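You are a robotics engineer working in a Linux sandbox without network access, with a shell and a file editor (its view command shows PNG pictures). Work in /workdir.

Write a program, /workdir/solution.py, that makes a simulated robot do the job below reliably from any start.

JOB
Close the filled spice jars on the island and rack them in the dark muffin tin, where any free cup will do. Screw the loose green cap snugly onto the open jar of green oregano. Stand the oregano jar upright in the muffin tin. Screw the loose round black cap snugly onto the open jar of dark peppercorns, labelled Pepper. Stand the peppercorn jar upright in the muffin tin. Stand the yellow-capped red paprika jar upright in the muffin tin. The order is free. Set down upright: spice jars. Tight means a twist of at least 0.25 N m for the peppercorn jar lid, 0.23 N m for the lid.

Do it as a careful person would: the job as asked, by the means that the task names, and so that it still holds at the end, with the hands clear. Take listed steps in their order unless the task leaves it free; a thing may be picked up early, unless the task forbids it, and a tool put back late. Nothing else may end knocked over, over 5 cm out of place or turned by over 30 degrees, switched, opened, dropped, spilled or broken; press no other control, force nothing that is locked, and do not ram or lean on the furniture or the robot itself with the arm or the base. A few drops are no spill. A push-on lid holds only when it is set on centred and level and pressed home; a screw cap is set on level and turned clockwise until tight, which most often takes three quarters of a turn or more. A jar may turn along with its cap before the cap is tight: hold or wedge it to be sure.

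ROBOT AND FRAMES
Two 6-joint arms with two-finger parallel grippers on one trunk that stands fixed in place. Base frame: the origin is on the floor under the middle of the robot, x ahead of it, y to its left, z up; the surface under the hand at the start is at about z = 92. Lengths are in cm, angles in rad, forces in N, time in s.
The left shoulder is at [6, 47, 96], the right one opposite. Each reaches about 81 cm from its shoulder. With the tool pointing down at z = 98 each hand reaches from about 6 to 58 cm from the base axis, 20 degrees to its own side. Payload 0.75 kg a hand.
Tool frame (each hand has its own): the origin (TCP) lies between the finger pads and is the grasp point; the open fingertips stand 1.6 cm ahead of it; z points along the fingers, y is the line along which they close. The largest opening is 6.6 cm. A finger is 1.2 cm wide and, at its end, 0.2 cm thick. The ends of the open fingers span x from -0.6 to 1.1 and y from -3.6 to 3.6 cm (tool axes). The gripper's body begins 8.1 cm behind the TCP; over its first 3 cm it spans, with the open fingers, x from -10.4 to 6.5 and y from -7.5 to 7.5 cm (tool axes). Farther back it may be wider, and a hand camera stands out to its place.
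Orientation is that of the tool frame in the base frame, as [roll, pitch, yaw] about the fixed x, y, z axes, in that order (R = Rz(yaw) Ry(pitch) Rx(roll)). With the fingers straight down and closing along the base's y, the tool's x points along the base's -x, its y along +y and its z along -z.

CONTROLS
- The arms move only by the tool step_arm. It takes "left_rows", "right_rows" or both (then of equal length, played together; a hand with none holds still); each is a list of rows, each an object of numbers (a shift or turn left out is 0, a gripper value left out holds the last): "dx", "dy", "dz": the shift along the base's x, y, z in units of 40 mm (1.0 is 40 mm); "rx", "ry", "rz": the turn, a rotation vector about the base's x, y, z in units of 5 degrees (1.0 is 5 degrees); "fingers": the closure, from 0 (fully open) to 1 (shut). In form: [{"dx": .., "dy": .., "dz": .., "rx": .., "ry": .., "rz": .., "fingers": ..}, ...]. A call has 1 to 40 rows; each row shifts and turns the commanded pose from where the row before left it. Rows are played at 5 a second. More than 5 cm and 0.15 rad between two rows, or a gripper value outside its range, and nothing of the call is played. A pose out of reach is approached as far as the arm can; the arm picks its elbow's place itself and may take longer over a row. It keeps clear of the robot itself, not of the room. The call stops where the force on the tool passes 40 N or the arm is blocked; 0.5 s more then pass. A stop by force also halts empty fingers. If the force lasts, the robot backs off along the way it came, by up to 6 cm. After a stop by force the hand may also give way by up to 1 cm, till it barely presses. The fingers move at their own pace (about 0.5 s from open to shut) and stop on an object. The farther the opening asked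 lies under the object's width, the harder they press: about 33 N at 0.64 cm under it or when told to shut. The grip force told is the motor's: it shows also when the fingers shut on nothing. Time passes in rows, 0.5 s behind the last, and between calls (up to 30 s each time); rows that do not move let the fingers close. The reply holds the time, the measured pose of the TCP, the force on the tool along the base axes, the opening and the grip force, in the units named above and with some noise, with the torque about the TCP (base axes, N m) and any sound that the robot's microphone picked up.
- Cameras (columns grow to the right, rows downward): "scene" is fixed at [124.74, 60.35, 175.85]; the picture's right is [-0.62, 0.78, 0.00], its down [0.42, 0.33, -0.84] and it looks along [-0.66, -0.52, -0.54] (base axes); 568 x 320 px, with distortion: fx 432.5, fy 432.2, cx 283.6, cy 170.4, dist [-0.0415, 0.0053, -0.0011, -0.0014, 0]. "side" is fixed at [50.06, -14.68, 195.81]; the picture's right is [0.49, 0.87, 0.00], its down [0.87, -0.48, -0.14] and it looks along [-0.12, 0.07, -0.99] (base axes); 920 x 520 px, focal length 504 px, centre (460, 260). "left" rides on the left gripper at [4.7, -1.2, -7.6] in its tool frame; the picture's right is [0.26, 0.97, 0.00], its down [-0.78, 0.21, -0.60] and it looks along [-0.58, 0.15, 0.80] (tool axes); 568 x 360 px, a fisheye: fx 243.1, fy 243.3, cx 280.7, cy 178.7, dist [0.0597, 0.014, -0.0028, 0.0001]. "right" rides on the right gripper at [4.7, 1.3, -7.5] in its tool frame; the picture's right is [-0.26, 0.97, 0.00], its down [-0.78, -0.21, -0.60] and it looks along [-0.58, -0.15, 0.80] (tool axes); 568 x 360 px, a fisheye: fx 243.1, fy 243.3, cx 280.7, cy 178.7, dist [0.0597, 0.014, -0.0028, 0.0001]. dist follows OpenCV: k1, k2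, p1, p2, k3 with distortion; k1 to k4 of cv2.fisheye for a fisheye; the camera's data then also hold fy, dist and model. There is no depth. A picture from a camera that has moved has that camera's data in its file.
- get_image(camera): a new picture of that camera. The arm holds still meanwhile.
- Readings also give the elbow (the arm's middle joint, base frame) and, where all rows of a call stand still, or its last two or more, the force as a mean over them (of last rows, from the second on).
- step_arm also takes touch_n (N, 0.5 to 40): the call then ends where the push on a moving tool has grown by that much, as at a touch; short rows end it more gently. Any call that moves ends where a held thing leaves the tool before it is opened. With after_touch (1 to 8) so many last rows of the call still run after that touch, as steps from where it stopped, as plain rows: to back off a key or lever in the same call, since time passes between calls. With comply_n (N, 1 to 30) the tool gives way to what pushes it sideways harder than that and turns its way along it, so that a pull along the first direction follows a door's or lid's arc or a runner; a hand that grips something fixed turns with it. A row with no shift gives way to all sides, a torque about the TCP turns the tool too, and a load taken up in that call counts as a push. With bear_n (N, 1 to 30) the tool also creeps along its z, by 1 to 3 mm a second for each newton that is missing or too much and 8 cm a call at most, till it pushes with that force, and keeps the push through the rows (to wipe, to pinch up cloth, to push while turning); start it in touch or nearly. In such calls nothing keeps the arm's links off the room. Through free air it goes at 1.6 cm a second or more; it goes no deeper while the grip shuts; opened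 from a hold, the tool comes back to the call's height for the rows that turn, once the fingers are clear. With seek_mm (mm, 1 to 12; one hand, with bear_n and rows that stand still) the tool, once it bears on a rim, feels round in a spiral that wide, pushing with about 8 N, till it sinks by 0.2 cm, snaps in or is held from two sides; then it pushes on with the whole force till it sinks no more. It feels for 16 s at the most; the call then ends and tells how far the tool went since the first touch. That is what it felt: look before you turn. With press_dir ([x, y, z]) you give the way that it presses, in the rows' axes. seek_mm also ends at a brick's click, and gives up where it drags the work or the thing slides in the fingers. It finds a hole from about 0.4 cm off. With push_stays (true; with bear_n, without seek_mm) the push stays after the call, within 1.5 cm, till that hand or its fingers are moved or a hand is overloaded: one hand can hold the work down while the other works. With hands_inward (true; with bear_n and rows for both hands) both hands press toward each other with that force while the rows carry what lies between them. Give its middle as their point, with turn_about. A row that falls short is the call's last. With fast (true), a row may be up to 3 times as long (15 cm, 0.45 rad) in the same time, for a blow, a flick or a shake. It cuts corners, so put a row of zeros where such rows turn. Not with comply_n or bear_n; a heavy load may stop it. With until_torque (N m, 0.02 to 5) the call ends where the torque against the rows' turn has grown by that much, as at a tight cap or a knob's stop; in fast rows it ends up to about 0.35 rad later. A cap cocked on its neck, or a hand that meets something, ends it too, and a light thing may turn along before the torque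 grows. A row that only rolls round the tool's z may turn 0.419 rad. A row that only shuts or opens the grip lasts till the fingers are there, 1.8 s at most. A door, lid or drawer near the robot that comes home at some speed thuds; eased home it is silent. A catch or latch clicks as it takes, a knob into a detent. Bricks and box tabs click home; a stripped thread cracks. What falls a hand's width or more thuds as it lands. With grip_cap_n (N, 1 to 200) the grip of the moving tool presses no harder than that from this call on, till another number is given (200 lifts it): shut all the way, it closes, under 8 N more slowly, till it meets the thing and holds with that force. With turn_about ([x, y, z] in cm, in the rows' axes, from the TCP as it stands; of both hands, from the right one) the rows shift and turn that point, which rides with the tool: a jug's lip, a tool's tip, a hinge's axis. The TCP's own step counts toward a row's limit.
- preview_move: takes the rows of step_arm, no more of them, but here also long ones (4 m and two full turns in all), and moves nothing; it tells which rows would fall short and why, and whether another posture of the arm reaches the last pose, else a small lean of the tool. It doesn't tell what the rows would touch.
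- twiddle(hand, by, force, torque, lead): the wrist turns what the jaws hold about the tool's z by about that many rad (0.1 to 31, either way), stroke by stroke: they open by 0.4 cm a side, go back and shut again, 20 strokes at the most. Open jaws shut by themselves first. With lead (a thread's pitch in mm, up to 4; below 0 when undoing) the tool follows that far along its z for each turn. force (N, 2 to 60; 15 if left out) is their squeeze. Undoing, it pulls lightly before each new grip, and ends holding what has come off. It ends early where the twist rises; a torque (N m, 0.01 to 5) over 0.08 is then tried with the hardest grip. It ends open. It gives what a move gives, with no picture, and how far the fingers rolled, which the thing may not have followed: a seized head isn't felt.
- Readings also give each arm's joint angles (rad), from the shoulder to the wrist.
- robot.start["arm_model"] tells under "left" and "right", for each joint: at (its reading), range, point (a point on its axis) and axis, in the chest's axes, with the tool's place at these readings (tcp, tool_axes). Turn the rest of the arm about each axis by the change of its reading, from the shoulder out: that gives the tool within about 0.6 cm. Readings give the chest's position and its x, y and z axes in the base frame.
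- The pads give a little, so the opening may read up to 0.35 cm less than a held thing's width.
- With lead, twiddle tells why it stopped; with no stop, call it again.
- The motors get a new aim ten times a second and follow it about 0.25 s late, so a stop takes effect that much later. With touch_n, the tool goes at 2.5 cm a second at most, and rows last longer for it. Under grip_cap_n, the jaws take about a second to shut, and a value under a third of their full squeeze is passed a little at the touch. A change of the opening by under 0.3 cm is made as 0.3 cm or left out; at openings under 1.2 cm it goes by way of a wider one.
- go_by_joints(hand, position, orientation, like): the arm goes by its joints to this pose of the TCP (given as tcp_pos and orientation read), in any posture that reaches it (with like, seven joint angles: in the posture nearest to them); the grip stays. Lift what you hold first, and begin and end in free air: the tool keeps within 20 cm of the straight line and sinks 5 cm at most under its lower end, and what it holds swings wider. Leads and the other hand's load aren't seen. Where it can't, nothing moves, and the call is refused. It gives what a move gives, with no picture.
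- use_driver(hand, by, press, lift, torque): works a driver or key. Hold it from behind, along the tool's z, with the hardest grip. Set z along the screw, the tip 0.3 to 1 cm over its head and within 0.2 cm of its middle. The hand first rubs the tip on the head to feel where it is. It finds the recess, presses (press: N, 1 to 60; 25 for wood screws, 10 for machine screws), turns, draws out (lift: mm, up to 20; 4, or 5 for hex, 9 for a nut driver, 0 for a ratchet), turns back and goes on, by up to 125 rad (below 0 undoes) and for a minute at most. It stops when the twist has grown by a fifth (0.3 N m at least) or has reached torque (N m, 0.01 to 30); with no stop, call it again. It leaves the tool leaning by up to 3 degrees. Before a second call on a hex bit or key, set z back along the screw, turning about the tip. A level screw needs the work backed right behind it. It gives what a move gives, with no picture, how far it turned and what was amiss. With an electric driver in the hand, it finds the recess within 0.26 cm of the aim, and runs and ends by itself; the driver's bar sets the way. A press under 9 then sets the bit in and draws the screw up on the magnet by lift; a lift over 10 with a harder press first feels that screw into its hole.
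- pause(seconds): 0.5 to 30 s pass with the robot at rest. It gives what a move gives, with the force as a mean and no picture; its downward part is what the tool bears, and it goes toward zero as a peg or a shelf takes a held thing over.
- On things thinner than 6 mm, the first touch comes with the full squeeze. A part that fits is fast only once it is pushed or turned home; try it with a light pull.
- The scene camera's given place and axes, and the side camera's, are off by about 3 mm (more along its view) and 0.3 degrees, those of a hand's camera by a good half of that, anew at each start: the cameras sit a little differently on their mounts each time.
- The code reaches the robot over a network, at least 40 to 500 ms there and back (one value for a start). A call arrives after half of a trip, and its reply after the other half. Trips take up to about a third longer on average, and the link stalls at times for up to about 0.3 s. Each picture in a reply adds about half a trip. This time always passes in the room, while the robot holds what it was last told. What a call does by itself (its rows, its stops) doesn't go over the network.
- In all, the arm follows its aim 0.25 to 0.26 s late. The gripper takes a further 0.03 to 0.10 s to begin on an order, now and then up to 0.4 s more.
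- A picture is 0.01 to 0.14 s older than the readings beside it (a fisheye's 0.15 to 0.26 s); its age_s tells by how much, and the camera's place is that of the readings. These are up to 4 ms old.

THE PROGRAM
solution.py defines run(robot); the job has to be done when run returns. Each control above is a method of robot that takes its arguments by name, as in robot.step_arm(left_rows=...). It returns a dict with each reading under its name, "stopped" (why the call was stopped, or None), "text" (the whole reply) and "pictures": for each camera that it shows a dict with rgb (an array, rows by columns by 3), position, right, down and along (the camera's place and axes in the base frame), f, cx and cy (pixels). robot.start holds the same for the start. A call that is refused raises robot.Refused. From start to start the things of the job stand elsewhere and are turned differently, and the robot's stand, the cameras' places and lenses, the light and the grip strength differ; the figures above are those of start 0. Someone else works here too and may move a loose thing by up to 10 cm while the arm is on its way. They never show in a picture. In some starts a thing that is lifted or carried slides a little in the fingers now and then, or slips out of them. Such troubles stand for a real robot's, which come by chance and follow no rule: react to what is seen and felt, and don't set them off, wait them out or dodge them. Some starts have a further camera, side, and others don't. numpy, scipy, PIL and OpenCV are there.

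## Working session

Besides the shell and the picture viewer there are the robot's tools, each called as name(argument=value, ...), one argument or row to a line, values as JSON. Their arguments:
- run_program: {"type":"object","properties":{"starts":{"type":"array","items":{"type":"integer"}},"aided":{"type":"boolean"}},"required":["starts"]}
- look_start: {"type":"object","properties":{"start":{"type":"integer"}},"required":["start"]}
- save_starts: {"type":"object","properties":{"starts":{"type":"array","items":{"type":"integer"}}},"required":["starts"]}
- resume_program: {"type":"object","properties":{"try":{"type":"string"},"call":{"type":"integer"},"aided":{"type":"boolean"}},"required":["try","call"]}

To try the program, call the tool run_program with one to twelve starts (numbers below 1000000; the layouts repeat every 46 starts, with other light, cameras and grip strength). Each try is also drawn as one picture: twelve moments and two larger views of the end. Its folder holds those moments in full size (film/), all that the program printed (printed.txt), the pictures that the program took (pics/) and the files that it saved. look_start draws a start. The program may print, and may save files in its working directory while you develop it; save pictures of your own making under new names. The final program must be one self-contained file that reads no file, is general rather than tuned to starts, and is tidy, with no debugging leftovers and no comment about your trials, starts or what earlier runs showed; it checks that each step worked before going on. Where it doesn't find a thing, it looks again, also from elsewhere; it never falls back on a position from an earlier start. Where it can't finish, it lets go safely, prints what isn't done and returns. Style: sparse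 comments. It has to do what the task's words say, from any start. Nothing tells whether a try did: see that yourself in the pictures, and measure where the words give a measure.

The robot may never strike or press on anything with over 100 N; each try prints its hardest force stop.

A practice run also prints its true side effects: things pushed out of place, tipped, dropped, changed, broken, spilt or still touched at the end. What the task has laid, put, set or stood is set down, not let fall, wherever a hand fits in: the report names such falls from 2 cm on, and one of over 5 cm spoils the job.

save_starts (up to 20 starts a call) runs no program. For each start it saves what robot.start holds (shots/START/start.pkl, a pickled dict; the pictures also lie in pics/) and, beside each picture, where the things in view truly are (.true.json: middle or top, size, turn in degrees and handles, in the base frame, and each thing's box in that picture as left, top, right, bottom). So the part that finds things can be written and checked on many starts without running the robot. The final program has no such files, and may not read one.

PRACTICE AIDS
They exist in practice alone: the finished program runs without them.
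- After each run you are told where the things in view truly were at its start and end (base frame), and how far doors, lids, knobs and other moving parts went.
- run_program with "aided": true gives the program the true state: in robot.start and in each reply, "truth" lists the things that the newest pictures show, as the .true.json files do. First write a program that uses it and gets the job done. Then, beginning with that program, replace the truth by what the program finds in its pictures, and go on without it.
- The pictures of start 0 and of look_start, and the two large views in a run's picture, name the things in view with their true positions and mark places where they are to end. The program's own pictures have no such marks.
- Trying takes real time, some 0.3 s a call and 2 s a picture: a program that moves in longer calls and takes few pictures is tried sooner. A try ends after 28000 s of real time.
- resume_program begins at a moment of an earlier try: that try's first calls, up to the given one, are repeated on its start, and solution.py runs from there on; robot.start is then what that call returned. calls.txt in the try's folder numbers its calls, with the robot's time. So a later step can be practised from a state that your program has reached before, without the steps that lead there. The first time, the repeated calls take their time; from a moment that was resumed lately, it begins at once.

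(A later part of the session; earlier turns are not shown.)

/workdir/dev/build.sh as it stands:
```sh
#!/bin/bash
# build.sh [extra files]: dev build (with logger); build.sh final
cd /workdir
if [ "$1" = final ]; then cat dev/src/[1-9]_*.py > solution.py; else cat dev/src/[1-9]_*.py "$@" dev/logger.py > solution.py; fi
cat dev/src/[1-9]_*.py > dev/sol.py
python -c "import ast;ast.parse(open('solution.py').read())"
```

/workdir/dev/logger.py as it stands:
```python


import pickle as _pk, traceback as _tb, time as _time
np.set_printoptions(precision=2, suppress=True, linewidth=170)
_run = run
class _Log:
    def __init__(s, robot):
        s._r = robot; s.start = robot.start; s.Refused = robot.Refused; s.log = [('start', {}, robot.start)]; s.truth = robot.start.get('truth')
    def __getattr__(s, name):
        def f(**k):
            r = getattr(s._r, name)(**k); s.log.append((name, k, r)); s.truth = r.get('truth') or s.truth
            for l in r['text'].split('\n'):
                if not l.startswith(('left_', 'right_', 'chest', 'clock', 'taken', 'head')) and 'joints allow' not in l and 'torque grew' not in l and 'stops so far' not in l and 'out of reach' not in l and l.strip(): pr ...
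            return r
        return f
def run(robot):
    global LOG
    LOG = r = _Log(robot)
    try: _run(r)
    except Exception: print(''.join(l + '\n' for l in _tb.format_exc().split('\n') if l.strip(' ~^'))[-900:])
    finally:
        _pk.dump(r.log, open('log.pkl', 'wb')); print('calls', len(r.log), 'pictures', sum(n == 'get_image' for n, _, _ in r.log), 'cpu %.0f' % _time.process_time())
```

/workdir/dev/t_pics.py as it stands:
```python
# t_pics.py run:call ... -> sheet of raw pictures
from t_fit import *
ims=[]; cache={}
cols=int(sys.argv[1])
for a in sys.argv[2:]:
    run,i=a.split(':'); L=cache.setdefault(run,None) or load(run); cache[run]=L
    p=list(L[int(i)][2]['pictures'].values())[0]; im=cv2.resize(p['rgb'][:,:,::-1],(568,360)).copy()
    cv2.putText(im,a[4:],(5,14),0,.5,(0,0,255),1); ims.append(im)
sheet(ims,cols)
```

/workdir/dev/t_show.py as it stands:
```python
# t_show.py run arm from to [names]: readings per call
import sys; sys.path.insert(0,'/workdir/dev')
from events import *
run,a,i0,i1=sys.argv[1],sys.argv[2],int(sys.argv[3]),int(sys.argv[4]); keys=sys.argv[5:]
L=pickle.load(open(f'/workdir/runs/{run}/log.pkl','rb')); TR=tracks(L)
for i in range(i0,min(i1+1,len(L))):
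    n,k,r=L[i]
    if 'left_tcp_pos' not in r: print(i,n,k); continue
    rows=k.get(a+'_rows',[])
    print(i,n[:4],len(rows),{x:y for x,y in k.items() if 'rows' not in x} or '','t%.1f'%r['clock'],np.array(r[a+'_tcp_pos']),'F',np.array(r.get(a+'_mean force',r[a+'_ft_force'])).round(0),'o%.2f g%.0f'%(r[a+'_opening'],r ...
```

run_program(
  starts=[228,231,232,233,234,235,236,237,238,239,240,241],
)

```text
start 228: the program ran to its end; ended at 630 s after 451 calls; force stops 0; side effects: none; picture: runs/039_start228/film.png
truly, at the start (base frame, cm): spice jar middle [43.5, 27.2, 97.0], turned 54.0 degrees; muffin tin middle [67.0, 9.9, 93.6], turned -90.0 degrees; peppercorn jar middle [49.2, 8.0, 98.1], turned 142.0 degrees; spice jar middle [55.2, -18.6, 97.0], turned 51.0 degrees; lid middle [40.0, 15.9, 92.9], turned -90.0 degrees; peppercorn jar lid middle [40.0, 1.9, 93.1], turned -90.0 degrees; lid middle [55.2, -18.6, 101.4], turned 51.0 degrees; grill dial middle [65.7, -51.3, 97.3], turned to 0.0 degrees (shut 0.0, open 230.0); left island drawer middle [51.4, 21.0, 77.6], slid to 0.0 (shut 0.0, open 37.0)
truly, at the end (base frame, cm): spice jar middle [58.8, 21.9, 97.4], turned -40.0 degrees; muffin tin middle [67.0, 9.9, 93.6], turned -90.0 degrees; peppercorn jar middle [58.7, 5.9, 98.5], turned 31.0 degrees; spice jar middle [58.6, -2.2, 97.4], turned 56.0 degrees; grill dial middle [65.7, -51.3, 97.3], turned to 0.0 degrees (shut 0.0, open 230.0)
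truly, parts that move: grill dial turns from 0 (shut) to 230 (open) degrees: 0 at the start, 0 to 0 on the way, 0 at the end; left island drawer slides from 0 (shut) to 370 (open) mm: 0 at the start, 0 to 0 on the way, 0 at the end; middle island drawer slides from 0 (shut) to 370 (open) mm: 0 at the start, 0 to 0 on the way, 0 at the end
#51 papR26=2 ~1.4 ~0.4 #117 Clore S #147 oreL60>38,22 #177 Tlore #217 oreL60=11 #276 pepL60>42,16 #313 Clpep S #345 Tlpep #389 pepL36=5 ~1.8 All three jars are closed and racked.
calls 452 pictures 147 cpu 42

start 231: the program ran to its end; ended at 756 s after 454 calls; force stops 0; side effects: none; picture: runs/039_start231/film.png
truly, at the start (base frame, cm): spice jar middle [43.1, 15.5, 97.0], turned -89.0 degrees; muffin tin middle [65.5, 15.9, 93.6], turned 85.0 degrees; peppercorn jar middle [38.0, -0.7, 98.1], turned -164.0 degrees; spice jar middle [47.4, -13.0, 97.0], turned 46.0 degrees; lid middle [35.0, 21.6, 92.9], turned -90.0 degrees; lid middle [47.4, -13.0, 101.4], turned 46.0 degrees; peppercorn jar lid middle [35.0, 7.6, 93.1], turned -90.0 degrees; left island drawer middle [46.4, 21.0, 77.6], slid to 0.0 (shut 0.0, open 37.0)
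truly, at the end (base frame, cm): spice jar middle [56.9, 12.8, 97.4], turned -176.0 degrees; muffin tin middle [65.5, 15.9, 93.6], turned 85.0 degrees; peppercorn jar middle [58.3, 28.6, 98.5], turned 97.0 degrees; spice jar middle [56.1, 4.6, 97.4], turned 54.0 degrees; grill dial middle [60.7, -51.3, 97.3], turned to 0.0 degrees (shut 0.0, open 230.0); peppercorn jar lid middle [58.3, 28.6, 104.0], turned -13.0 degrees
truly, parts that move: left island drawer slides from 0 (shut) to 370 (open) mm: 0 at the start, 0 to 0 on the way, 0 at the end; grill dial turns from 0 (shut) to 230 (open) degrees: 0 at the start, 0 to 0 on the way, 0 at the end; middle island drawer slides from 0 (shut) to 370 (open) mm: 0 at the start, 0 to 0 on the way, 0 at the end
#51 papR36=2 #112 Clore S #140 oreL60>32,20 #169 Tlore #218 oreL60=5 #274 pepL60>40,14 #309 Clpep S #339 Tlpep #396 pepL60=11 All three jars are closed and racked.
calls 455 pictures 141 cpu 37

start 232: the program ran to its end; ended at 787 s after 459 calls; force stops 0; side effects: none; picture: runs/039_start232/film.png
truly, at the start (base frame, cm): spice jar middle [39.5, 25.3, 97.0], turned -154.0 degrees; muffin tin middle [71.7, 14.6, 93.6], turned -97.0 degrees; peppercorn jar middle [48.3, 9.0, 98.1], turned 76.0 degrees; spice jar middle [37.3, -12.3, 97.0], turned -70.0 degrees; lid middle [40.0, 17.1, 92.9], turned -90.0 degrees; peppercorn jar lid middle [40.0, 3.1, 93.1], turned -90.0 degrees; lid middle [37.3, -12.3, 101.4], turned -70.0 degrees; grill dial middle [65.7, -36.3, 97.3], turned to 0.0 degrees (shut 0.0, open 230.0)
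truly, at the end (base frame, cm): spice jar middle [64.8, 27.5, 97.4], turned 128.0 degrees; muffin tin middle [71.7, 14.6, 93.6], turned -97.0 degrees; peppercorn jar middle [62.9, 11.6, 98.5], turned 12.0 degrees; spice jar middle [73.1, 26.6, 97.4], turned -26.0 degrees
truly, parts that move: grill dial turns from 0 (shut) to 230 (open) degrees: 0 at the start, 0 to 0 on the way, 0 at the end; left island drawer slides from 0 (shut) to 370 (open) mm: 0 at the start, 0 to 0 on the way, 0 at the end; middle island drawer slides from 0 (shut) to 370 (open) mm: 0 at the start, 0 to 0 on the way, 0 at the end
#51 papL36=10 #131 Clore S #159 oreL60>38,22 #188 Tlore #232 oreL60=11 #291 pepL60>42,16 ~0.4 #320 Clpep S #355 Tlpep #396 pepL36=5 All three jars are closed and racked.
calls 460 pictures 141 cpu 38

start 233: the program ran to its end; ended at 705 s after 498 calls; force stops 0; side effects: none; picture: runs/039_start233/film.png
truly, at the start (base frame, cm): spice jar middle [35.4, 4.3, 97.0], turned -125.0 degrees; muffin tin middle [65.3, 10.7, 93.6], turned 73.0 degrees; peppercorn jar middle [43.2, 4.2, 98.1], turned -97.0 degrees; spice jar middle [34.4, -20.4, 97.0], turned -65.0 degrees; lid middle [34.4, -20.4, 101.4], turned -65.0 degrees; peppercorn jar lid middle [35.0, -2.9, 93.1], turned -90.0 degrees; lid middle [35.0, 11.1, 92.9], turned -90.0 degrees; middle island drawer middle [46.4, -23.0, 77.6], slid to 0.0 (shut 0.0, open 37.0); left island drawer middle [46.4, 31.0, 77.6], slid to 0.0 (shut 0.0, open 37.0)
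truly, at the end (base frame, cm): spice jar middle [60.7, 24.5, 97.4], turned 159.0 degrees; muffin tin middle [65.3, 10.7, 93.6], turned 73.0 degrees; peppercorn jar middle [56.2, 9.3, 98.6], turned 173.0 degrees; spice jar middle [53.8, 1.6, 97.4], turned -42.0 degrees; grill dial middle [60.7, -41.3, 97.3], turned to 0.0 degrees (shut 0.0, open 230.0)
truly, parts that move: middle island drawer slides from 0 (shut) to 370 (open) mm: 0 at the start, 0 to 0 on the way, 0 at the end; left island drawer slides from 0 (shut) to 370 (open) mm: 0 at the start, 0 to 0 on the way, 0 at the end; grill dial turns from 0 (shut) to 230 (open) degrees: 0 at the start, 0 to 0 on the way, 0 at the end
#51 papR36=2 #113 oreL60>30,18 #148 Clore S #176 Tlore #231 oreL60=11 #296 pepR60>38,-12 #334 Crpep S #363 Trpep #408 pepL48=5 ~3.3 #434 pepL36=5 All three jars are closed and racked.
calls 499 pictures 160 cpu 38

start 234: the program ran to its end; ended at 679 s after 473 calls; force stops 1, the hardest at 40 N; side effects: none; picture: runs/039_start234/film.png
truly, at the start (base frame, cm): spice jar middle [46.9, 29.7, 97.0], turned 52.0 degrees; muffin tin middle [70.5, 14.7, 93.6], turned 96.0 degrees; peppercorn jar middle [41.3, 1.3, 98.1], turned 138.0 degrees; spice jar middle [34.8, -9.6, 97.0], turned -30.0 degrees; lid middle [40.0, 22.2, 92.9], turned -90.0 degrees; peppercorn jar lid middle [40.0, 8.2, 93.1], turned -90.0 degrees; lid middle [34.8, -9.6, 101.4], turned -30.0 degrees; grill dial middle [65.7, -36.3, 97.3], turned to 0.0 degrees (shut 0.0, open 230.0)
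truly, at the end (base frame, cm): spice jar middle [61.0, 25.8, 97.4], turned -17.0 degrees; muffin tin middle [70.4, 14.7, 93.6], turned 95.0 degrees; peppercorn jar middle [63.2, 2.0, 98.5], turned 52.0 degrees; spice jar middle [61.7, 17.8, 97.4], turned -15.0 degrees
truly, parts that move: grill dial turns from 0 (shut) to 230 (open) degrees: 0 at the start, 0 to 0 on the way, 0 at the end; left island drawer slides from 0 (shut) to 370 (open) mm: 0 at the start, 0 to 0 on the way, 0 at the end; middle island drawer slides from 0 (shut) to 370 (open) mm: 0 at the start, 0 to 0 on the way, 0 at the end
#51 papL48=8    #78 step_arm stopped in row 4 (left hand): the force on the tool passed its limit at 40 
#120 Clore S #148 oreL60>38,22 #187 Tlore #234 oreL60=11 #294 pepL60>42,16 #336 Clpep S #364 Tlpep #411 pepL26=2 All three jars are closed and racked.
calls 474 pictures 153 cpu 39

start 235: the program ran to its end; ended at 671 s after 463 calls; force stops 0; side effects: none; picture: runs/039_start235/film.png
truly, at the start (base frame, cm): spice jar middle [39.8, 26.2, 97.0], turned -41.0 degrees; muffin tin middle [64.1, 10.9, 93.6], turned 100.0 degrees; peppercorn jar middle [40.0, -2.5, 98.1], turned 134.0 degrees; spice jar middle [30.9, -4.1, 97.0], turned -95.0 degrees; lid middle [35.0, 18.7, 92.9], turned -90.0 degrees; peppercorn jar lid middle [35.0, 4.7, 93.1], turned -90.0 degrees; lid middle [30.9, -4.1, 101.4], turned -95.0 degrees; grill dial middle [60.7, -51.3, 97.3], turned to 0.0 degrees (shut 0.0, open 230.0); left island drawer middle [46.4, 21.0, 77.6], slid to 0.0 (shut 0.0, open 37.0); middle island drawer middle [46.4, -33.0, 77.6], slid to 0.0 (shut 0.0, open 37.0)
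truly, at the end (base frame, cm): spice jar middle [53.8, 21.4, 97.4], turned -128.0 degrees; muffin tin middle [64.1, 10.9, 93.6], turned 100.0 degrees; peppercorn jar middle [57.9, -2.3, 98.5], turned 12.0 degrees; spice jar middle [55.3, 13.4, 97.4], turned -66.0 degrees; grill dial middle [60.7, -51.3, 97.3], turned to 0.0 degrees (shut 0.0, open 230.0)
truly, parts that move: grill dial turns from 0 (shut) to 230 (open) degrees: 0 at the start, 0 to 0 on the way, 0 at the end; left island drawer slides from 0 (shut) to 370 (open) mm: 0 at the start, 0 to 0 on the way, 0 at the end; middle island drawer slides from 0 (shut) to 370 (open) mm: 0 at the start, 0 to 0 on the way, 0 at the end
#53 papL48=8 #118 Clore S #147 oreL60>34,22 #175 Tlore #224 oreL60=11 #281 pepL60>38,12 #316 Clpep S #348 Tlpep #402 pepR36=2 All three jars are closed and racked.
calls 464 pictures 146 cpu 35

start 236: the program ran to its end; ended at 644 s after 470 calls; force stops 0; side effects: none; picture: runs/039_start236/film.png
truly, at the start (base frame, cm): spice jar middle [36.8, 11.6, 97.0], turned 116.0 degrees; muffin tin middle [62.0, -4.0, 93.6], turned -90.0 degrees; peppercorn jar middle [39.6, -5.1, 98.1], turned -37.0 degrees; spice jar middle [40.4, -29.8, 97.0], turned -116.0 degrees; peppercorn jar lid middle [35.0, -12.0, 93.1], turned -90.0 degrees; lid middle [35.0, 2.0, 92.9], turned -90.0 degrees; lid middle [40.4, -29.8, 101.4], turned -116.0 degrees; left island drawer middle [46.4, 21.0, 77.6], slid to 0.0 (shut 0.0, open 37.0)
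truly, at the end (base frame, cm): spice jar middle [53.5, 8.0, 97.4], turned 30.0 degrees; muffin tin middle [61.9, -4.0, 93.6], turned -90.0 degrees; peppercorn jar middle [53.7, -16.1, 98.5], turned -162.0 degrees; spice jar middle [53.5, -8.2, 97.4], turned -95.0 degrees; grill dial middle [60.7, -51.3, 97.3], turned to 0.0 degrees (shut 0.0, open 230.0)
truly, parts that move: left island drawer slides from 0 (shut) to 370 (open) mm: 0 at the start, 0 to 0 on the way, 0 at the end; grill dial turns from 0 (shut) to 230 (open) degrees: 0 at the start, 0 to 0 on the way, 0 at the end; middle island drawer slides from 0 (shut) to 370 (open) mm: 0 at the start, 0 to 0 on the way, 0 at the end
#51 papR60=5 ~1.7 #76 papR60=5 #138 Clore S #166 oreL60>34,12 #192 Tlore #238 oreL60=11 #300 pepR60>42,-16 #338 Crpep S #366 Trpep #416 pepR60=2 All three jars are closed and racked.
calls 471 pictures 148 cpu 43

start 237: the program ran to its end; ended at 851 s after 521 calls; force stops 0; side effects: none; picture: runs/039_start237/film.png
truly, at the start (base frame, cm): spice jar middle [46.3, 17.7, 97.0], turned -46.0 degrees; muffin tin middle [71.5, 16.0, 93.6], turned -96.0 degrees; peppercorn jar middle [51.2, 10.5, 98.1], turned 73.0 degrees; spice jar middle [33.7, -9.9, 97.0], turned 54.0 degrees; lid middle [33.7, -9.9, 101.4], turned 54.0 degrees; lid middle [40.0, 17.6, 92.9], turned -90.0 degrees; peppercorn jar lid middle [40.0, 3.6, 93.1], turned -90.0 degrees
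truly, at the end (base frame, cm): spice jar middle [64.6, 29.0, 97.4], turned -176.0 degrees; muffin tin middle [71.5, 16.0, 93.6], turned -96.0 degrees; peppercorn jar middle [61.9, 5.0, 98.5], turned 13.0 degrees; spice jar middle [63.7, 21.0, 97.4], turned 94.0 degrees
truly, parts that move: left island drawer slides from 0 (shut) to 370 (open) mm: 0 at the start, 0 to 0 on the way, 0 at the end; middle island drawer slides from 0 (shut) to 370 (open) mm: 0 at the start, 0 to 0 on the way, 0 at the end; grill dial turns from 0 (shut) to 230 (open) degrees: 0 at the start, 0 to 0 on the way, 0 at the end
#51 papL48=8 #127 pepR26>36,10 #170 Clpep s S #210 Tlpep #261 pepL36=2 #320 greL78>38,16 #343 Clore S #372 oreL60>42,18 #399 Tlore #456 oreL60=11 All three jars are closed and racked.
calls 522 pictures 161 cpu 38

start 238: the program ran to its end; ended at 777 s after 571 calls; force stops 0; side effects: none; picture: runs/039_start238/film.png
truly, at the start (base frame, cm): spice jar middle [54.5, 30.4, 97.0], turned -163.0 degrees; muffin tin middle [72.8, 20.0, 93.6], turned -90.0 degrees; peppercorn jar middle [52.1, 13.4, 98.1], turned 99.0 degrees; spice jar middle [51.9, -2.2, 97.0], turned 135.0 degrees; lid middle [45.8, 26.0, 92.9], turned -90.0 degrees; peppercorn jar lid middle [45.8, 12.0, 93.1], turned -90.0 degrees; grill dial middle [65.7, -36.3, 97.3], turned to 0.0 degrees (shut 0.0, open 230.0); lid middle [51.9, -2.2, 101.4], turned 135.0 degrees; left island drawer middle [51.4, 36.0, 77.6], slid to 0.0 (shut 0.0, open 37.0)
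truly, at the end (base frame, cm): spice jar middle [64.2, 32.2, 97.4], turned 72.0 degrees; muffin tin middle [72.7, 20.1, 93.6], turned -90.0 degrees; peppercorn jar middle [64.3, 24.0, 98.6], turned -37.0 degrees; spice jar middle [64.3, 16.1, 97.4], turned 114.0 degrees
truly, parts that move: grill dial turns from 0 (shut) to 230 (open) degrees: 0 at the start, 0 to 0 on the way, 0 at the end; left island drawer slides from 0 (shut) to 370 (open) mm: 0 at the start, 0 to 0 on the way, 0 at the end; middle island drawer slides from 0 (shut) to 370 (open) mm: 0 at the start, 0 to 0 on the way, 0 at the end
#51 papL48=5 #123 pepL60>42,20 #167 Clpep S #196 Tlpep #245 pepL48=8 ~1.5 !#313 Setback: the peppercorn jar cannot be made out in its cup.
#346 oreL60>52,32 #374 Clore S #402 oreL60>42,20 #443 Tlore #496 oreL60=11 ~0.5 All three jars are closed and racked.
calls 572 pictures 184 cpu 41

start 239: the program ran to its end; ended at 676 s after 498 calls; force stops 0; side effects: none; picture: runs/039_start239/film.png
truly, at the start (base frame, cm): spice jar middle [42.4, 11.1, 97.0], turned -142.0 degrees; muffin tin middle [62.0, -5.3, 93.6], turned -90.0 degrees; peppercorn jar middle [44.1, -6.1, 98.1], turned -168.0 degrees; spice jar middle [36.1, -26.3, 97.0], turned 50.0 degrees; lid middle [36.1, -26.3, 101.4], turned 50.0 degrees; peppercorn jar lid middle [35.0, -13.3, 93.1], turned -90.0 degrees; lid middle [35.0, 0.7, 92.9], turned -90.0 degrees; left island drawer middle [46.4, 21.0, 77.6], slid to 0.0 (shut 0.0, open 37.0)
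truly, at the end (base frame, cm): spice jar middle [53.9, 6.9, 97.4], turned 127.0 degrees; muffin tin middle [62.1, -5.3, 93.6], turned -90.0 degrees; peppercorn jar middle [53.8, -1.2, 98.5], turned 104.0 degrees; spice jar middle [53.8, -17.1, 97.4], turned 47.0 degrees; grill dial middle [60.7, -51.3, 97.3], turned to 0.0 degrees (shut 0.0, open 230.0)
truly, parts that move: left island drawer slides from 0 (shut) to 370 (open) mm: 0 at the start, 0 to 0 on the way, 0 at the end; grill dial turns from 0 (shut) to 230 (open) degrees: 0 at the start, 0 to 0 on the way, 0 at the end; middle island drawer slides from 0 (shut) to 370 (open) mm: 0 at the start, 0 to 0 on the way, 0 at the end
#51 papR60=2 #108 oreL60>40,14 #137 Clore S #166 Tlore #215 oreL26=11 ~1.8 #244 oreL26=11 #302 pepR60>42,-18 #347 Crpep S #375 Trpep #417 pepR48=8 ~2.1 All three jars are closed and racked.
calls 499 pictures 161 cpu 43

start 240: the program ran to its end; ended at 654 s after 462 calls; force stops 0; side effects: none; picture: runs/039_start240/film.png
truly, at the start (base frame, cm): spice jar middle [47.5, 3.5, 97.0], turned -48.0 degrees; muffin tin middle [67.0, -5.4, 93.6], turned -90.0 degrees; peppercorn jar middle [37.8, -20.8, 98.1], turned 124.0 degrees; spice jar middle [54.0, -32.2, 97.0], turned 52.0 degrees; peppercorn jar lid middle [40.0, -13.4, 93.1], turned -90.0 degrees; lid middle [54.0, -32.2, 101.4], turned 52.0 degrees; lid middle [40.0, 0.6, 92.9], turned -90.0 degrees
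truly, at the end (base frame, cm): spice jar middle [58.8, 6.6, 97.4], turned -130.0 degrees; muffin tin middle [67.0, -5.4, 93.6], turned -90.0 degrees; peppercorn jar middle [58.7, -1.4, 98.5], turned 5.0 degrees; spice jar middle [58.8, -17.4, 97.4], turned 65.0 degrees; grill dial middle [65.7, -51.3, 97.3], turned to 0.0 degrees (shut 0.0, open 230.0)
truly, parts that move: grill dial turns from 0 (shut) to 230 (open) degrees: 0 at the start, 0 to 0 on the way, 0 at the end; left island drawer slides from 0 (shut) to 370 (open) mm: 0 at the start, 0 to 0 on the way, 0 at the end; middle island drawer slides from 0 (shut) to 370 (open) mm: 0 at the start, 0 to 0 on the way, 0 at the end
#51 papR60=2 #111 Crpep S #140 Trpep #195 pepR36=8 #270 oreL60>38,12 #305 greR66>36,4 #328 Clore S #357 Tlore #403 oreL48=11 All three jars are closed and racked.
calls 463 pictures 144 cpu 38

start 241: the program ran to its end; ended at 783 s after 464 calls; force stops 0; side effects: none; picture: runs/039_start241/film.png
truly, at the start (base frame, cm): spice jar middle [44.2, 19.8, 97.0], turned -142.0 degrees; muffin tin middle [62.5, 1.6, 93.6], turned 90.0 degrees; peppercorn jar middle [42.4, 2.9, 98.1], turned 118.0 degrees; spice jar middle [45.8, -26.8, 97.0], turned 169.0 degrees; peppercorn jar lid middle [35.0, -3.2, 93.1], turned -90.0 degrees; lid middle [35.0, 10.8, 92.9], turned -90.0 degrees; lid middle [45.8, -26.8, 101.4], turned 169.0 degrees; left island drawer middle [46.4, 11.0, 77.6], slid to 0.0 (shut 0.0, open 37.0)
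truly, at the end (base frame, cm): spice jar middle [54.0, 13.6, 97.4], turned 115.0 degrees; muffin tin middle [62.5, 1.6, 93.6], turned 90.0 degrees; peppercorn jar middle [54.2, -10.5, 98.5], turned 14.0 degrees; spice jar middle [54.2, -2.6, 97.4], turned 179.0 degrees; grill dial middle [60.7, -61.3, 97.3], turned to 0.0 degrees (shut 0.0, open 230.0)
truly, parts that move: left island drawer slides from 0 (shut) to 370 (open) mm: 0 at the start, 0 to 0 on the way, 0 at the end; grill dial turns from 0 (shut) to 230 (open) degrees: 0 at the start, 0 to 0 on the way, 0 at the end; middle island drawer slides from 0 (shut) to 370 (open) mm: 0 at the start, 0 to 0 on the way, 0 at the end
#51 papR48=5 ~1.7 ~0.5 #117 Clore S #146 oreL60>36,20 #179 Tlore #229 oreL60=11 #288 pepR60>38,-12 #334 Crpep S #364 Trpep #405 pepR60=2 All three jars are closed and racked.
calls 465 pictures 153 cpu 41
```

```bash
cd /workdir/runs; grep -h snug 03[89]*/details.txt | awk '{print $3}' | sort -n | tr '\n' ' '; echo; grep snug 03[89]*/details.txt | awk '$3<.5' | cut -c1-230; echo; awk '{n=substr($1,2)+0} n>=60 && n<=120' 039_start234/details.txt | grep -v ' tin ' | cut -c1-120; cd ../dev;  python3 t_show.py 039_start234 left 66 90 | grep -v get_image | cut -c1-150; grep -h stands ../runs/03[789]*/details.txt | grep pep | awk '{print $4,$5}' | sort | tr '\n' ';'
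```

```text
0.49 0.51 0.51 0.52 0.52 0.52 0.52 0.52 0.52 0.53 0.53 0.53 0.53 0.53 0.53 0.53 0.53 0.53 0.53 0.53 0.53 0.53 0.53 0.53 0.54 0.54 0.54 0.54 0.54 0.54 0.54 0.54 0.54 0.54 0.55 0.55 0.55 0.55 0.55 0.55 0.55 0.55 0.56 0.56 0.57 0.57 0.61 0.65 
038_start229/details.txt:#239 snug 0.49 ['142:-0.01', '135:-0.41', '135:0.07', '135:0.44', '133:0.50', '131:0.49', '128:0.49', '126:0.25', '123:0.20', '122:0.46', '120:0.47', '118:0.44', '116:0.37', '114:0.41']

#60 loc pap d14 shift 0.13 err None 
#69 grasp pap 4.08
#72 load pap moved 0.00 fit 0.63 foot [35.8 -9.4 93.7] t0 None o4.08
#74 load pap moved 0.00 fit 0.63 foot [39.1 -8.6 98.9] t0 None o4.08
#76 load pap moved 0.00 fit 0.63 foot [43.4 -6.5 99.9] t2 None o4.08
#79 load pap moved 0.00 fit 0.63 foot [44.2 -5.9 99.4] t2 None o4.08
#82 load pap moved 0.00 fit 0.63 foot [51. -1. 99.] t2 None o4.08
#85 load pap moved 0.00 fit 0.63 foot [52.8  0.9 99.3] t2 None o4.08
#88 load pap moved 0.00 fit 0.63 foot [53.8  1.9 97.6] t1 None o4.08
#91 load pap moved 0.00 fit 0.63 foot [55.5  4.1 96.8] t1 None o4.08
#94 load pap moved 0.00 fit 0.63 foot [57.   6.6 97. ] t1 None o4.08
#96 load pap moved 0.00 fit 0.63 foot [58.7  9.4 96.9] t1 None o4.08
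#98 load pap moved 0.00 fit 0.63 foot [60.  12.1 96.8] t0 None o4.08
#100 load pap moved 0.00 fit 0.63 foot [61.3 14.8 97. ] t0 None o4.08
#102 load pap moved 0.00 fit 0.63 foot [62.5 18.  96.9] t0 None o4.08
#109 load pap moved 0.00 fit 0.63 foot [62.5 17.8 94.9] t0 None o4.08
#111 load pap moved 0.00 fit 0.50 foot [62.6 17.9 93.3] t0 None o4.08
#114 load pap moved 0.00 fit 0.50 foot [62.7 17.8 92.5] t0 None o4.08
#119 stands pap True 0.74 [-0.09 -0.1 ] None
66 step 1  t123.8 [35.3 -9.5 97.2] F [ 0.  0. -7.] o6.59 g0
67 step 1  t124.7 [35.4 -9.5 97.5] F [-1.  3. -8.] o6.59 g0
68 step 1  t125.7 [35.5 -9.6 97.7] F [  8. -20.   1.] o6.59 g0
69 step 2  t127.0 [35.5 -9.6 97.6] F [ 10. -25.   3.] o4.08 g33
71 step 4  t128.8 [35.4 -9.7 99.2] F [ -1.   5. -10.] o4.08 g33
73 step 8  t131.9 [ 38.8  -8.8 104.6] F [-15.  28. -12.] o4.08 g32
75 step 8  t134.5 [ 43.1  -7.  105.4] F [-15.  24. -10.] o4.08 g32
78 step 8  t136.7 [ 44.   -6.3 104.9] F [-16.  27. -12.] o4.08 g33
81 step 8  t139.8 [ 50.8  -1.5 104.5] F [ 23. -29.   9.] o4.08 g33
84 step 4  t142.1 [ 52.6   0.4 104.8] F [ 11. -12.  -2.] o4.08 g33
87 step 4  t144.5 [ 53.5   1.4 103.2] F [ 25. -28.   6.] o4.08 g32
90 step 4  t146.8 [ 55.2   3.7 102.4] F [ 25. -25.   5.] o4.08 g33
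False 0.14;False 0.26;False 0.29;False 0.29;False 0.31;False 0.32;False 0.36;False 0.43;True 0.34;True 0.34;True 0.36;True 0.40;True 0.43;True 0.43;True 0.44;True 0.45;True 0.48;True 0.48;True 0.50;True 0.51;True 0.53;True 0.53;True 0.53;True 0.54;True 0.54;True 0.55;True 0.55;True 0.57;True 0.58;True 0.58;True 0.60;True 0.61;True 0.63;True 0.64;True 0.64;True 0.65;True 0.66;True 0.67;True 0.74;
```

```bash
cd /workdir/dev; grep stands ../runs/039_start238/details.txt ../runs/038_start206/details.txt; rm -f /tmp/m1.png; python3 t_pics.py 3 039_start238:308 039_start238:313 038_start206:520 038_start206:525 039_start234:79 039_start234:77 2>&1 | tail -3;  python3 t_show.py 039_start238 left 300 313 | cut -c1-120
```

```text
../runs/039_start238/details.txt:#122 stands pap True 0.76 [ 0.12 -0.23] None
../runs/039_start238/details.txt:#313 stands pep False 0.32 [-1.55  1.73] None
../runs/039_start238/details.txt:#346 stands pep True 0.58 [-0.09 -0.05] None
../runs/039_start238/details.txt:#570 stands ore True 0.63 [-0.27  0.12] None
../runs/038_start206/details.txt:#145 stands pap True 0.67 [ 0.59 -0.04] None
../runs/038_start206/details.txt:#350 stands ore True 0.54 [0.27 0.12] None
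../runs/038_start206/details.txt:#525 stands pep False 0.31 [-1.63  1.33] None
../runs/038_start206/details.txt:#552 stands pep True 0.45 [-0.21  0.02] None
300 step 1  t415.2 [ 64.7  24.1 104.1] F [31. -6.  3.] o4.40 g24
301 step 1  t416.0 [ 64.6  24.2 104.3] F [ 2. -1. -9.] o4.40 g24
302 step 4  t417.5 [ 64.8  24.3 103.1] F [31. -6.  3.] o4.40 g23
303 get_image {'camera': 'left'}
304 step 4  t419.3 [ 64.7  24.2 101.9] F [28. -5.  2.] o4.40 g24
305 get_image {'camera': 'left'}
306 step 3  t420.9 [ 64.6  24.2 101. ] F [13. -0.  6.] o4.40 g24
307 step 3  t422.1 [ 64.6  24.1 100.9] F [ 4. -0.  7.] o4.40 g24
308 get_image {'camera': 'left'}
309 step 2  t423.5 [ 64.6  24.1 101.1] F [-18.   3.  -7.] o4.40 g24
310 step 2  t424.7 [ 64.6  24.1 101.3] F [-14.   2.  -6.] o6.61 g0
311 step 8  t427.1 [ 61.9  29.2 107.5] F [22. -3.  3.] o6.61 g0
312 paus 0 {'seconds': 0.5} t428.3 [ 61.8  29.3 107.6] F [11. -2. -1.] o6.61 g0
313 get_image {'camera': 'left'}
```

```bash
cd /workdir; cat dev/x_noside.py; dev/build.sh dev/trace.py dev/x_noside.py
```

```text
_einit = Eyes.__init__
def _ei(self, link, world):
    _einit(self, link, world); self.cameras.pop('side', None)
Eyes.__init__ = _ei
```

run_program(
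  starts=[212,242,243,244,245,246,247,248],
)

```text
start 212: the program ran to its end; ended at 1171 s after 629 calls; force stops 0; side effects: none; picture: runs/040_start212/film.png
truly, at the start (base frame, cm): spice jar middle [37.2, 46.0, 97.0], turned -119.0 degrees; muffin tin middle [62.0, 33.0, 93.6], turned -90.0 degrees; peppercorn jar middle [44.1, 28.1, 98.1], turned 118.0 degrees; spice jar middle [33.3, 8.9, 97.0], turned -101.0 degrees; lid middle [35.0, 39.0, 92.9], turned -90.0 degrees; peppercorn jar lid middle [35.0, 25.0, 93.1], turned -90.0 degrees; lid middle [33.3, 8.9, 101.4], turned -101.0 degrees; grill dial middle [60.7, -31.3, 97.3], turned to 0.0 degrees (shut 0.0, open 230.0)
truly, at the end (base frame, cm): spice jar middle [53.6, 28.9, 97.4], turned 111.0 degrees; muffin tin middle [61.7, 33.1, 93.6], turned -89.0 degrees; peppercorn jar middle [53.3, 37.0, 98.6], turned -7.0 degrees; spice jar middle [53.6, 20.8, 97.4], turned -73.0 degrees; peppercorn jar lid middle [53.3, 37.0, 104.0], turned 12.0 degrees; lid middle [53.6, 28.9, 101.8], turned -51.0 degrees; right island drawer middle [46.4, -67.0, 77.6], slid to 0.0 (shut 0.0, open 37.0)
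truly, parts that move: grill dial turns from 0 (shut) to 230 (open) degrees: 0 at the start, 0 to 0 on the way, 0 at the end; right island drawer slides from 0 (shut) to 370 (open) mm: 0 at the start, 0 to 0 on the way, 0 at the end; middle island drawer slides from 0 (shut) to 370 (open) mm: 0 at the start, 0 to 0 on the way, 0 at the end; left island drawer slides from 0 (shut) to 370 (open) mm: 0 at the start, 0 to 0 on the way, 0 at the end
#59 papL60=2 !#76 Setback: the muffin tin is not where it was.
#106 papL60=2 #165 Clore S #194 oreL60>32,18 #236 Tlore #281 oreL75=5 #334 Clpep !#337 Setback: the peppercorn jar is not where it was.
#353 Clpep S #385 pepL60>38,22 #418 Tlpep #463 pepL75=8 ~1.5 !#516 Setback: the peppercorn jar does not go down.
~4.8? #576 pepL75=8 All three jars are closed and racked.
calls 630 pictures 207 cpu 74

start 242: the program ran to its end; ended at 1052 s after 632 calls; force stops 0; side effects: none; picture: runs/040_start242/film.png
truly, at the start (base frame, cm): spice jar middle [36.0, 17.3, 97.0], turned -178.0 degrees; muffin tin middle [62.0, 5.3, 93.6], turned -90.0 degrees; peppercorn jar middle [44.9, 3.9, 98.1], turned 93.0 degrees; spice jar middle [48.6, -25.0, 97.0], turned -64.0 degrees; lid middle [35.0, 11.3, 92.9], turned -90.0 degrees; peppercorn jar lid middle [35.0, -2.7, 93.1], turned -90.0 degrees; lid middle [48.6, -25.0, 101.4], turned -64.0 degrees; grill dial middle [60.7, -41.3, 97.3], turned to 0.0 degrees (shut 0.0, open 230.0)
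truly, at the end (base frame, cm): spice jar middle [53.6, 17.1, 97.4], turned 111.0 degrees; muffin tin middle [62.0, 5.3, 93.6], turned -90.0 degrees; peppercorn jar middle [45.0, 1.1, 98.1], turned -17.0 degrees; spice jar middle [53.7, -6.7, 97.4], turned -50.0 degrees; grill dial middle [60.7, -41.3, 97.3], turned to 0.0 degrees (shut 0.0, open 230.0)
truly, parts that move: grill dial turns from 0 (shut) to 230 (open) degrees: 0 at the start, 0 to 0 on the way, 0 at the end; left island drawer slides from 0 (shut) to 370 (open) mm: 0 at the start, 0 to 0 on the way, 0 at the end; middle island drawer slides from 0 (shut) to 370 (open) mm: 0 at the start, 0 to 0 on the way, 0 at the end; right island drawer slides from 0 (shut) to 370 (open) mm: 0 at the start, 0 to 0 on the way, 0 at the end
#50 papR26=2 #107 greR54>34,8 #135 Clore S #166 Tlore #217 oreL60=11 #275 pepL60>38,12 #313 Clpep s S #356 Tlpep #400 pepL48=5 !#415 Setback: the peppercorn jar is not where it was.
#440 pepL48=5 !#484 Setback: the muffin tin is not where it was.
!#494 Setback: the muffin tin is not where it was.
UP(53,-79 y59 t-10)#524 pepR32>52,-76 !#527 Setback: the peppercorn jar is not where it was.
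!#546 Setback: no way was found to go on.
UP(54,-79 y59 t-10)#567 pepR22>52,-76 !#570 Setback: the peppercorn jar is not where it was.
!#589 Setback: no way was found to go on.
UP(54,-77 y45 t-20)#610 pepR22>52,-76 !#613 Setback: the peppercorn jar is not where it was.
!#632 Setback: no way was found to go on.
Not done: the peppercorn jar is not seen standing in the tin.
calls 633 pictures 190 cpu 71

start 243: the program ran to its end; ended at 649 s after 436 calls; force stops 0; side effects: none; picture: runs/040_start243/film.png
truly, at the start (base frame, cm): spice jar middle [29.6, 17.8, 97.0], turned 123.0 degrees; muffin tin middle [61.3, 12.8, 93.6], turned 85.0 degrees; peppercorn jar middle [32.7, 3.5, 98.1], turned 23.0 degrees; spice jar middle [32.0, -13.9, 97.0], turned 155.0 degrees; lid middle [28.8, 11.0, 92.9], turned -90.0 degrees; peppercorn jar lid middle [28.8, -3.0, 93.1], turned -90.0 degrees; lid middle [32.0, -13.9, 101.4], turned 155.0 degrees; grill dial middle [60.7, -51.3, 97.3], turned to 0.0 degrees (shut 0.0, open 230.0); left island drawer middle [46.4, 21.0, 77.6], slid to 0.0 (shut 0.0, open 37.0); middle island drawer middle [46.4, -33.0, 77.6], slid to 0.0 (shut 0.0, open 37.0)
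truly, at the end (base frame, cm): spice jar middle [52.0, 1.4, 97.4], turned -19.0 degrees; muffin tin middle [61.3, 12.8, 93.6], turned 86.0 degrees; peppercorn jar middle [52.7, 9.4, 98.5], turned -61.0 degrees; spice jar middle [54.0, 25.4, 97.4], turned -163.0 degrees; grill dial middle [60.7, -51.3, 97.3], turned to 0.0 degrees (shut 0.0, open 230.0); lid middle [54.0, 25.4, 101.8], turned -163.0 degrees
truly, parts that move: grill dial turns from 0 (shut) to 230 (open) degrees: 0 at the start, 0 to 0 on the way, 0 at the end; left island drawer slides from 0 (shut) to 370 (open) mm: 0 at the start, 0 to 0 on the way, 0 at the end; middle island drawer slides from 0 (shut) to 370 (open) mm: 0 at the start, 0 to 0 on the way, 0 at the end
#50 papL48=11 #129 pepR60>34,-12 #164 Crpep S #193 Trpep #233 pepL48=5 #295 Clore S #324 Tlore #376 oreR26=2 All three jars are closed and racked.
calls 437 pictures 146 cpu 32

start 244: the program ran to its end; ended at 718 s after 490 calls; force stops 0; side effects: none; picture: runs/040_start244/film.png
truly, at the start (base frame, cm): spice jar middle [44.0, 24.3, 97.0], turned 59.0 degrees; muffin tin middle [67.1, 21.7, 93.6], turned 95.0 degrees; peppercorn jar middle [33.6, -1.6, 98.1], turned -128.0 degrees; spice jar middle [39.1, -13.5, 97.0], turned 95.0 degrees; lid middle [35.0, 21.8, 92.9], turned -90.0 degrees; peppercorn jar lid middle [35.0, 7.8, 93.1], turned -90.0 degrees; lid middle [39.1, -13.5, 101.4], turned 95.0 degrees; grill dial middle [60.7, -31.3, 97.3], turned to 0.0 degrees (shut 0.0, open 230.0)
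truly, at the end (base frame, cm): spice jar middle [60.0, 8.9, 97.4], turned -23.0 degrees; muffin tin middle [67.1, 21.7, 93.6], turned 95.0 degrees; peppercorn jar middle [59.1, 17.0, 98.5], turned 174.0 degrees; spice jar middle [57.8, 33.0, 97.4], turned -142.0 degrees; lid middle [57.8, 33.0, 101.8], turned -142.0 degrees; right island drawer middle [46.4, -67.0, 77.6], slid to 0.0 (shut 0.0, open 37.0)
truly, parts that move: grill dial turns from 0 (shut) to 230 (open) degrees: 0 at the start, 0 to 0 on the way, 0 at the end; right island drawer slides from 0 (shut) to 370 (open) mm: 0 at the start, 0 to 0 on the way, 0 at the end; left island drawer slides from 0 (shut) to 370 (open) mm: 0 at the start, 0 to 0 on the way, 0 at the end; middle island drawer slides from 0 (shut) to 370 (open) mm: 0 at the start, 0 to 0 on the way, 0 at the end
#50 papR36>44,-2 #82 papL36=11 #157 Clore S #189 oreL60>34,24 #218 Tlore #260 oreL48=2 #321 pepL60>30,14 #351 Clpep S #382 Tlpep #432 pepL60=5 All three jars are closed and racked.
calls 491 pictures 155 cpu 38

start 245: the program ran to its end; ended at 831 s after 527 calls; force stops 0; side effects: none; picture: runs/040_start245/film.png
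truly, at the start (base frame, cm): spice jar middle [40.8, 10.3, 97.0], turned 54.0 degrees; muffin tin middle [66.2, 16.2, 93.6], turned 90.0 degrees; peppercorn jar middle [46.5, -5.8, 98.1], turned -164.0 degrees; spice jar middle [44.1, -14.5, 97.0], turned 149.0 degrees; lid middle [44.1, -14.5, 101.4], turned 149.0 degrees; lid middle [35.0, 17.7, 92.9], turned -90.0 degrees; peppercorn jar lid middle [35.0, 3.7, 93.1], turned -90.0 degrees; left island drawer middle [46.4, 31.0, 77.6], slid to 0.0 (shut 0.0, open 37.0); middle island drawer middle [46.4, -23.0, 77.6], slid to 0.0 (shut 0.0, open 37.0)
truly, at the end (base frame, cm): spice jar middle [57.9, 20.2, 97.4], turned -14.0 degrees; muffin tin middle [66.2, 16.2, 93.6], turned 90.0 degrees; peppercorn jar middle [57.8, 28.2, 98.6], turned 97.0 degrees; spice jar middle [57.9, 12.2, 97.4], turned -169.0 degrees; peppercorn jar lid middle [57.8, 28.2, 104.0], turned -26.0 degrees
truly, parts that move: left island drawer slides from 0 (shut) to 370 (open) mm: 0 at the start, 0 to 0 on the way, 0 at the end; middle island drawer slides from 0 (shut) to 370 (open) mm: 0 at the start, 0 to 0 on the way, 0 at the end; grill dial turns from 0 (shut) to 230 (open) degrees: 0 at the start, 0 to 0 on the way, 0 at the end
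#50 papR60>36,-6 #83 papL60=11 ~1.9 #105 papL60=5 #161 Clore S #190 oreL60>32,16 ~1.8 #216 oreL60>32,16 #244 Tlore #289 oreL60=8 #346 pepL48>38,12 #385 Clpep S #413 Tlpep #463 pepL60=11 All three jars are closed and racked.
calls 528 pictures 159 cpu 44

start 246: the program ran to its end; ended at 660 s after 477 calls; force stops 0; side effects: none; picture: runs/040_start246/film.png
truly, at the start (base frame, cm): spice jar middle [39.2, 14.5, 97.0], turned -38.0 degrees; muffin tin middle [62.0, -2.9, 93.6], turned -90.0 degrees; peppercorn jar middle [36.2, -20.7, 98.1], turned -148.0 degrees; spice jar middle [44.9, -24.6, 97.0], turned 176.0 degrees; lid middle [44.9, -24.6, 101.4], turned 176.0 degrees; peppercorn jar lid middle [35.0, -10.9, 93.1], turned -90.0 degrees; lid middle [35.0, 3.1, 92.9], turned -90.0 degrees; left island drawer middle [46.4, 1.0, 77.6], slid to 0.0 (shut 0.0, open 37.0)
truly, at the end (base frame, cm): spice jar middle [53.8, 9.1, 97.4], turned -140.0 degrees; muffin tin middle [62.0, -2.9, 93.6], turned -90.0 degrees; peppercorn jar middle [53.7, -14.9, 98.5], turned 131.0 degrees; spice jar middle [53.5, 1.0, 97.4], turned 120.0 degrees; grill dial middle [60.7, -71.3, 97.3], turned to 0.0 degrees (shut 0.0, open 230.0); middle island drawer middle [46.4, -53.0, 77.6], slid to 0.0 (shut 0.0, open 37.0)
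truly, parts that move: left island drawer slides from 0 (shut) to 370 (open) mm: 0 at the start, 0 to 0 on the way, 0 at the end; grill dial turns from 0 (shut) to 230 (open) degrees: 0 at the start, 0 to 0 on the way, 0 at the end; middle island drawer slides from 0 (shut) to 370 (open) mm: 0 at the start, 0 to 0 on the way, 0 at the end
#50 papR75=2 ~0.7 ~0.7 !#93 Setback: the muffin tin is not where it was.
!#102 Setback: the muffin tin is not where it was.
#126 papR36=8 #202 Clore S #231 Tlore #286 oreL60=11 #341 Crpep S #369 Trpep #418 pepR60=2 ~0.8 All three jars are closed and racked.
calls 478 pictures 157 cpu 43

start 247: the program ran to its end; ended at 1027 s after 662 calls; force stops 0; side effects: stored muffin tin was pushed out of place; picture: runs/040_start247/film.png
truly, at the start (base frame, cm): spice jar middle [48.3, 31.1, 97.0], turned 156.0 degrees; muffin tin middle [69.0, 16.2, 93.6], turned 90.0 degrees; peppercorn jar middle [38.3, 13.4, 98.1], turned 95.0 degrees; spice jar middle [46.7, -16.6, 97.0], turned -124.0 degrees; lid middle [39.8, 21.0, 92.9], turned -90.0 degrees; peppercorn jar lid middle [39.8, 7.0, 93.1], turned -90.0 degrees; grill dial middle [60.7, -41.3, 97.3], turned to 0.0 degrees (shut 0.0, open 230.0); lid middle [46.7, -16.6, 101.4], turned -124.0 degrees; left island drawer middle [46.4, 31.0, 77.6], slid to 0.0 (shut 0.0, open 37.0)
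truly, at the end (base frame, cm): spice jar middle [48.5, 27.7, 97.4], turned 31.0 degrees; muffin tin middle [59.4, 17.8, 93.6], turned 104.0 degrees; peppercorn jar middle [43.7, 16.5, 98.1], turned -44.0 degrees; spice jar middle [52.3, 12.1, 97.4], turned -85.0 degrees; lid middle [48.5, 27.7, 101.8], turned 137.0 degrees; grill dial middle [60.7, -41.3, 97.3], turned to 0.0 degrees (shut 0.0, open 230.0)
truly, parts that move: grill dial turns from 0 (shut) to 230 (open) degrees: 0 at the start, 0 to 0 on the way, 0 at the end; left island drawer slides from 0 (shut) to 370 (open) mm: 0 at the start, 0 to 0 on the way, 0 at the end; middle island drawer slides from 0 (shut) to 370 (open) mm: 0 at the start, 0 to 0 on the way, 0 at the end; right island drawer slides from 0 (shut) to 370 (open) mm: 0 at the start, 0 to 0 on the way, 0 at the end
#50 papL26=5 #122 Clpep S #150 Tlpep #194 pepL60=8 !#235 Setback: the muffin tin is not where it was.
!#245 Setback: the muffin tin is not where it was.
#289 pepL75=8 ~1.7 !#354 Setback: the peppercorn jar does not go down.
#403 Clore S #434 oreL90>38,22 #475 Tlore #529 oreL60=11 !#583 Setback: no way was found to go on.
!#598 Setback: no way was found to go on.
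!#619 Setback: no way was found to go on.
UP(55,-77 y59 t-10)#634 pepR22>52,-74 !#637 Setback: the peppercorn jar is not where it was.
!#662 Setback: no way was found to go on.
Not done: the peppercorn jar is not seen standing in the tin.
calls 663 pictures 225 cpu 81

start 248: the program ran to its end; ended at 934 s after 651 calls; force stops 0; side effects: none; picture: runs/040_start248/film.png
truly, at the start (base frame, cm): spice jar middle [36.3, 50.3, 97.0], turned -33.0 degrees; muffin tin middle [65.7, 39.1, 93.6], turned 179.0 degrees; peppercorn jar middle [38.3, 34.6, 98.1], turned 76.0 degrees; spice jar middle [45.3, 13.4, 97.0], turned -115.0 degrees; peppercorn jar lid middle [35.0, 27.4, 93.1], turned -90.0 degrees; lid middle [35.0, 41.4, 92.9], turned -90.0 degrees; lid middle [45.3, 13.4, 101.4], turned -115.0 degrees; grill dial middle [60.7, -31.3, 97.3], turned to 0.0 degrees (shut 0.0, open 230.0); left island drawer middle [46.4, 41.0, 77.6], slid to 0.0 (shut 0.0, open 37.0)
truly, at the end (base frame, cm): spice jar middle [53.9, 39.4, 97.4], turned -153.0 degrees; muffin tin middle [65.8, 39.1, 93.6], turned 179.0 degrees; peppercorn jar middle [53.9, 47.7, 98.6], turned -40.0 degrees; spice jar middle [53.6, 30.9, 97.4], turned -92.0 degrees; peppercorn jar lid middle [53.9, 47.7, 104.0], turned -15.0 degrees; lid middle [53.9, 39.4, 101.8], turned 122.0 degrees; lid middle [53.6, 30.9, 101.8], turned -92.0 degrees
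truly, parts that move: grill dial turns from 0 (shut) to 230 (open) degrees: 0 at the start, 0 to 0 on the way, 0 at the end; left island drawer slides from 0 (shut) to 370 (open) mm: 0 at the start, 0 to 0 on the way, 0 at the end; right island drawer slides from 0 (shut) to 370 (open) mm: 0 at the start, 0 to 0 on the way, 0 at the end; middle island drawer slides from 0 (shut) to 370 (open) mm: 0 at the start, 0 to 0 on the way, 0 at the end
#50 papL60=11 #108 Clore S #137 oreL60>32,20 #183 Tlore #229 oreL60=3 !#278 Setback: the muffin tin is not where it was.
!#290 Setback: the muffin tin is not where it was.
#313 oreL60=6 !#347 Setback: the muffin tin is not where it was.
!#356 Setback: the muffin tin is not where it was.
#379 oreL60=10 #446 Clpep S #474 pepL60>32,24 #510 Tlpep #555 pepL60=9 !#619 Setback: the peppercorn jar cannot be made out in its cup.
All three jars are closed and racked.
calls 652 pictures 233 cpu 53
```

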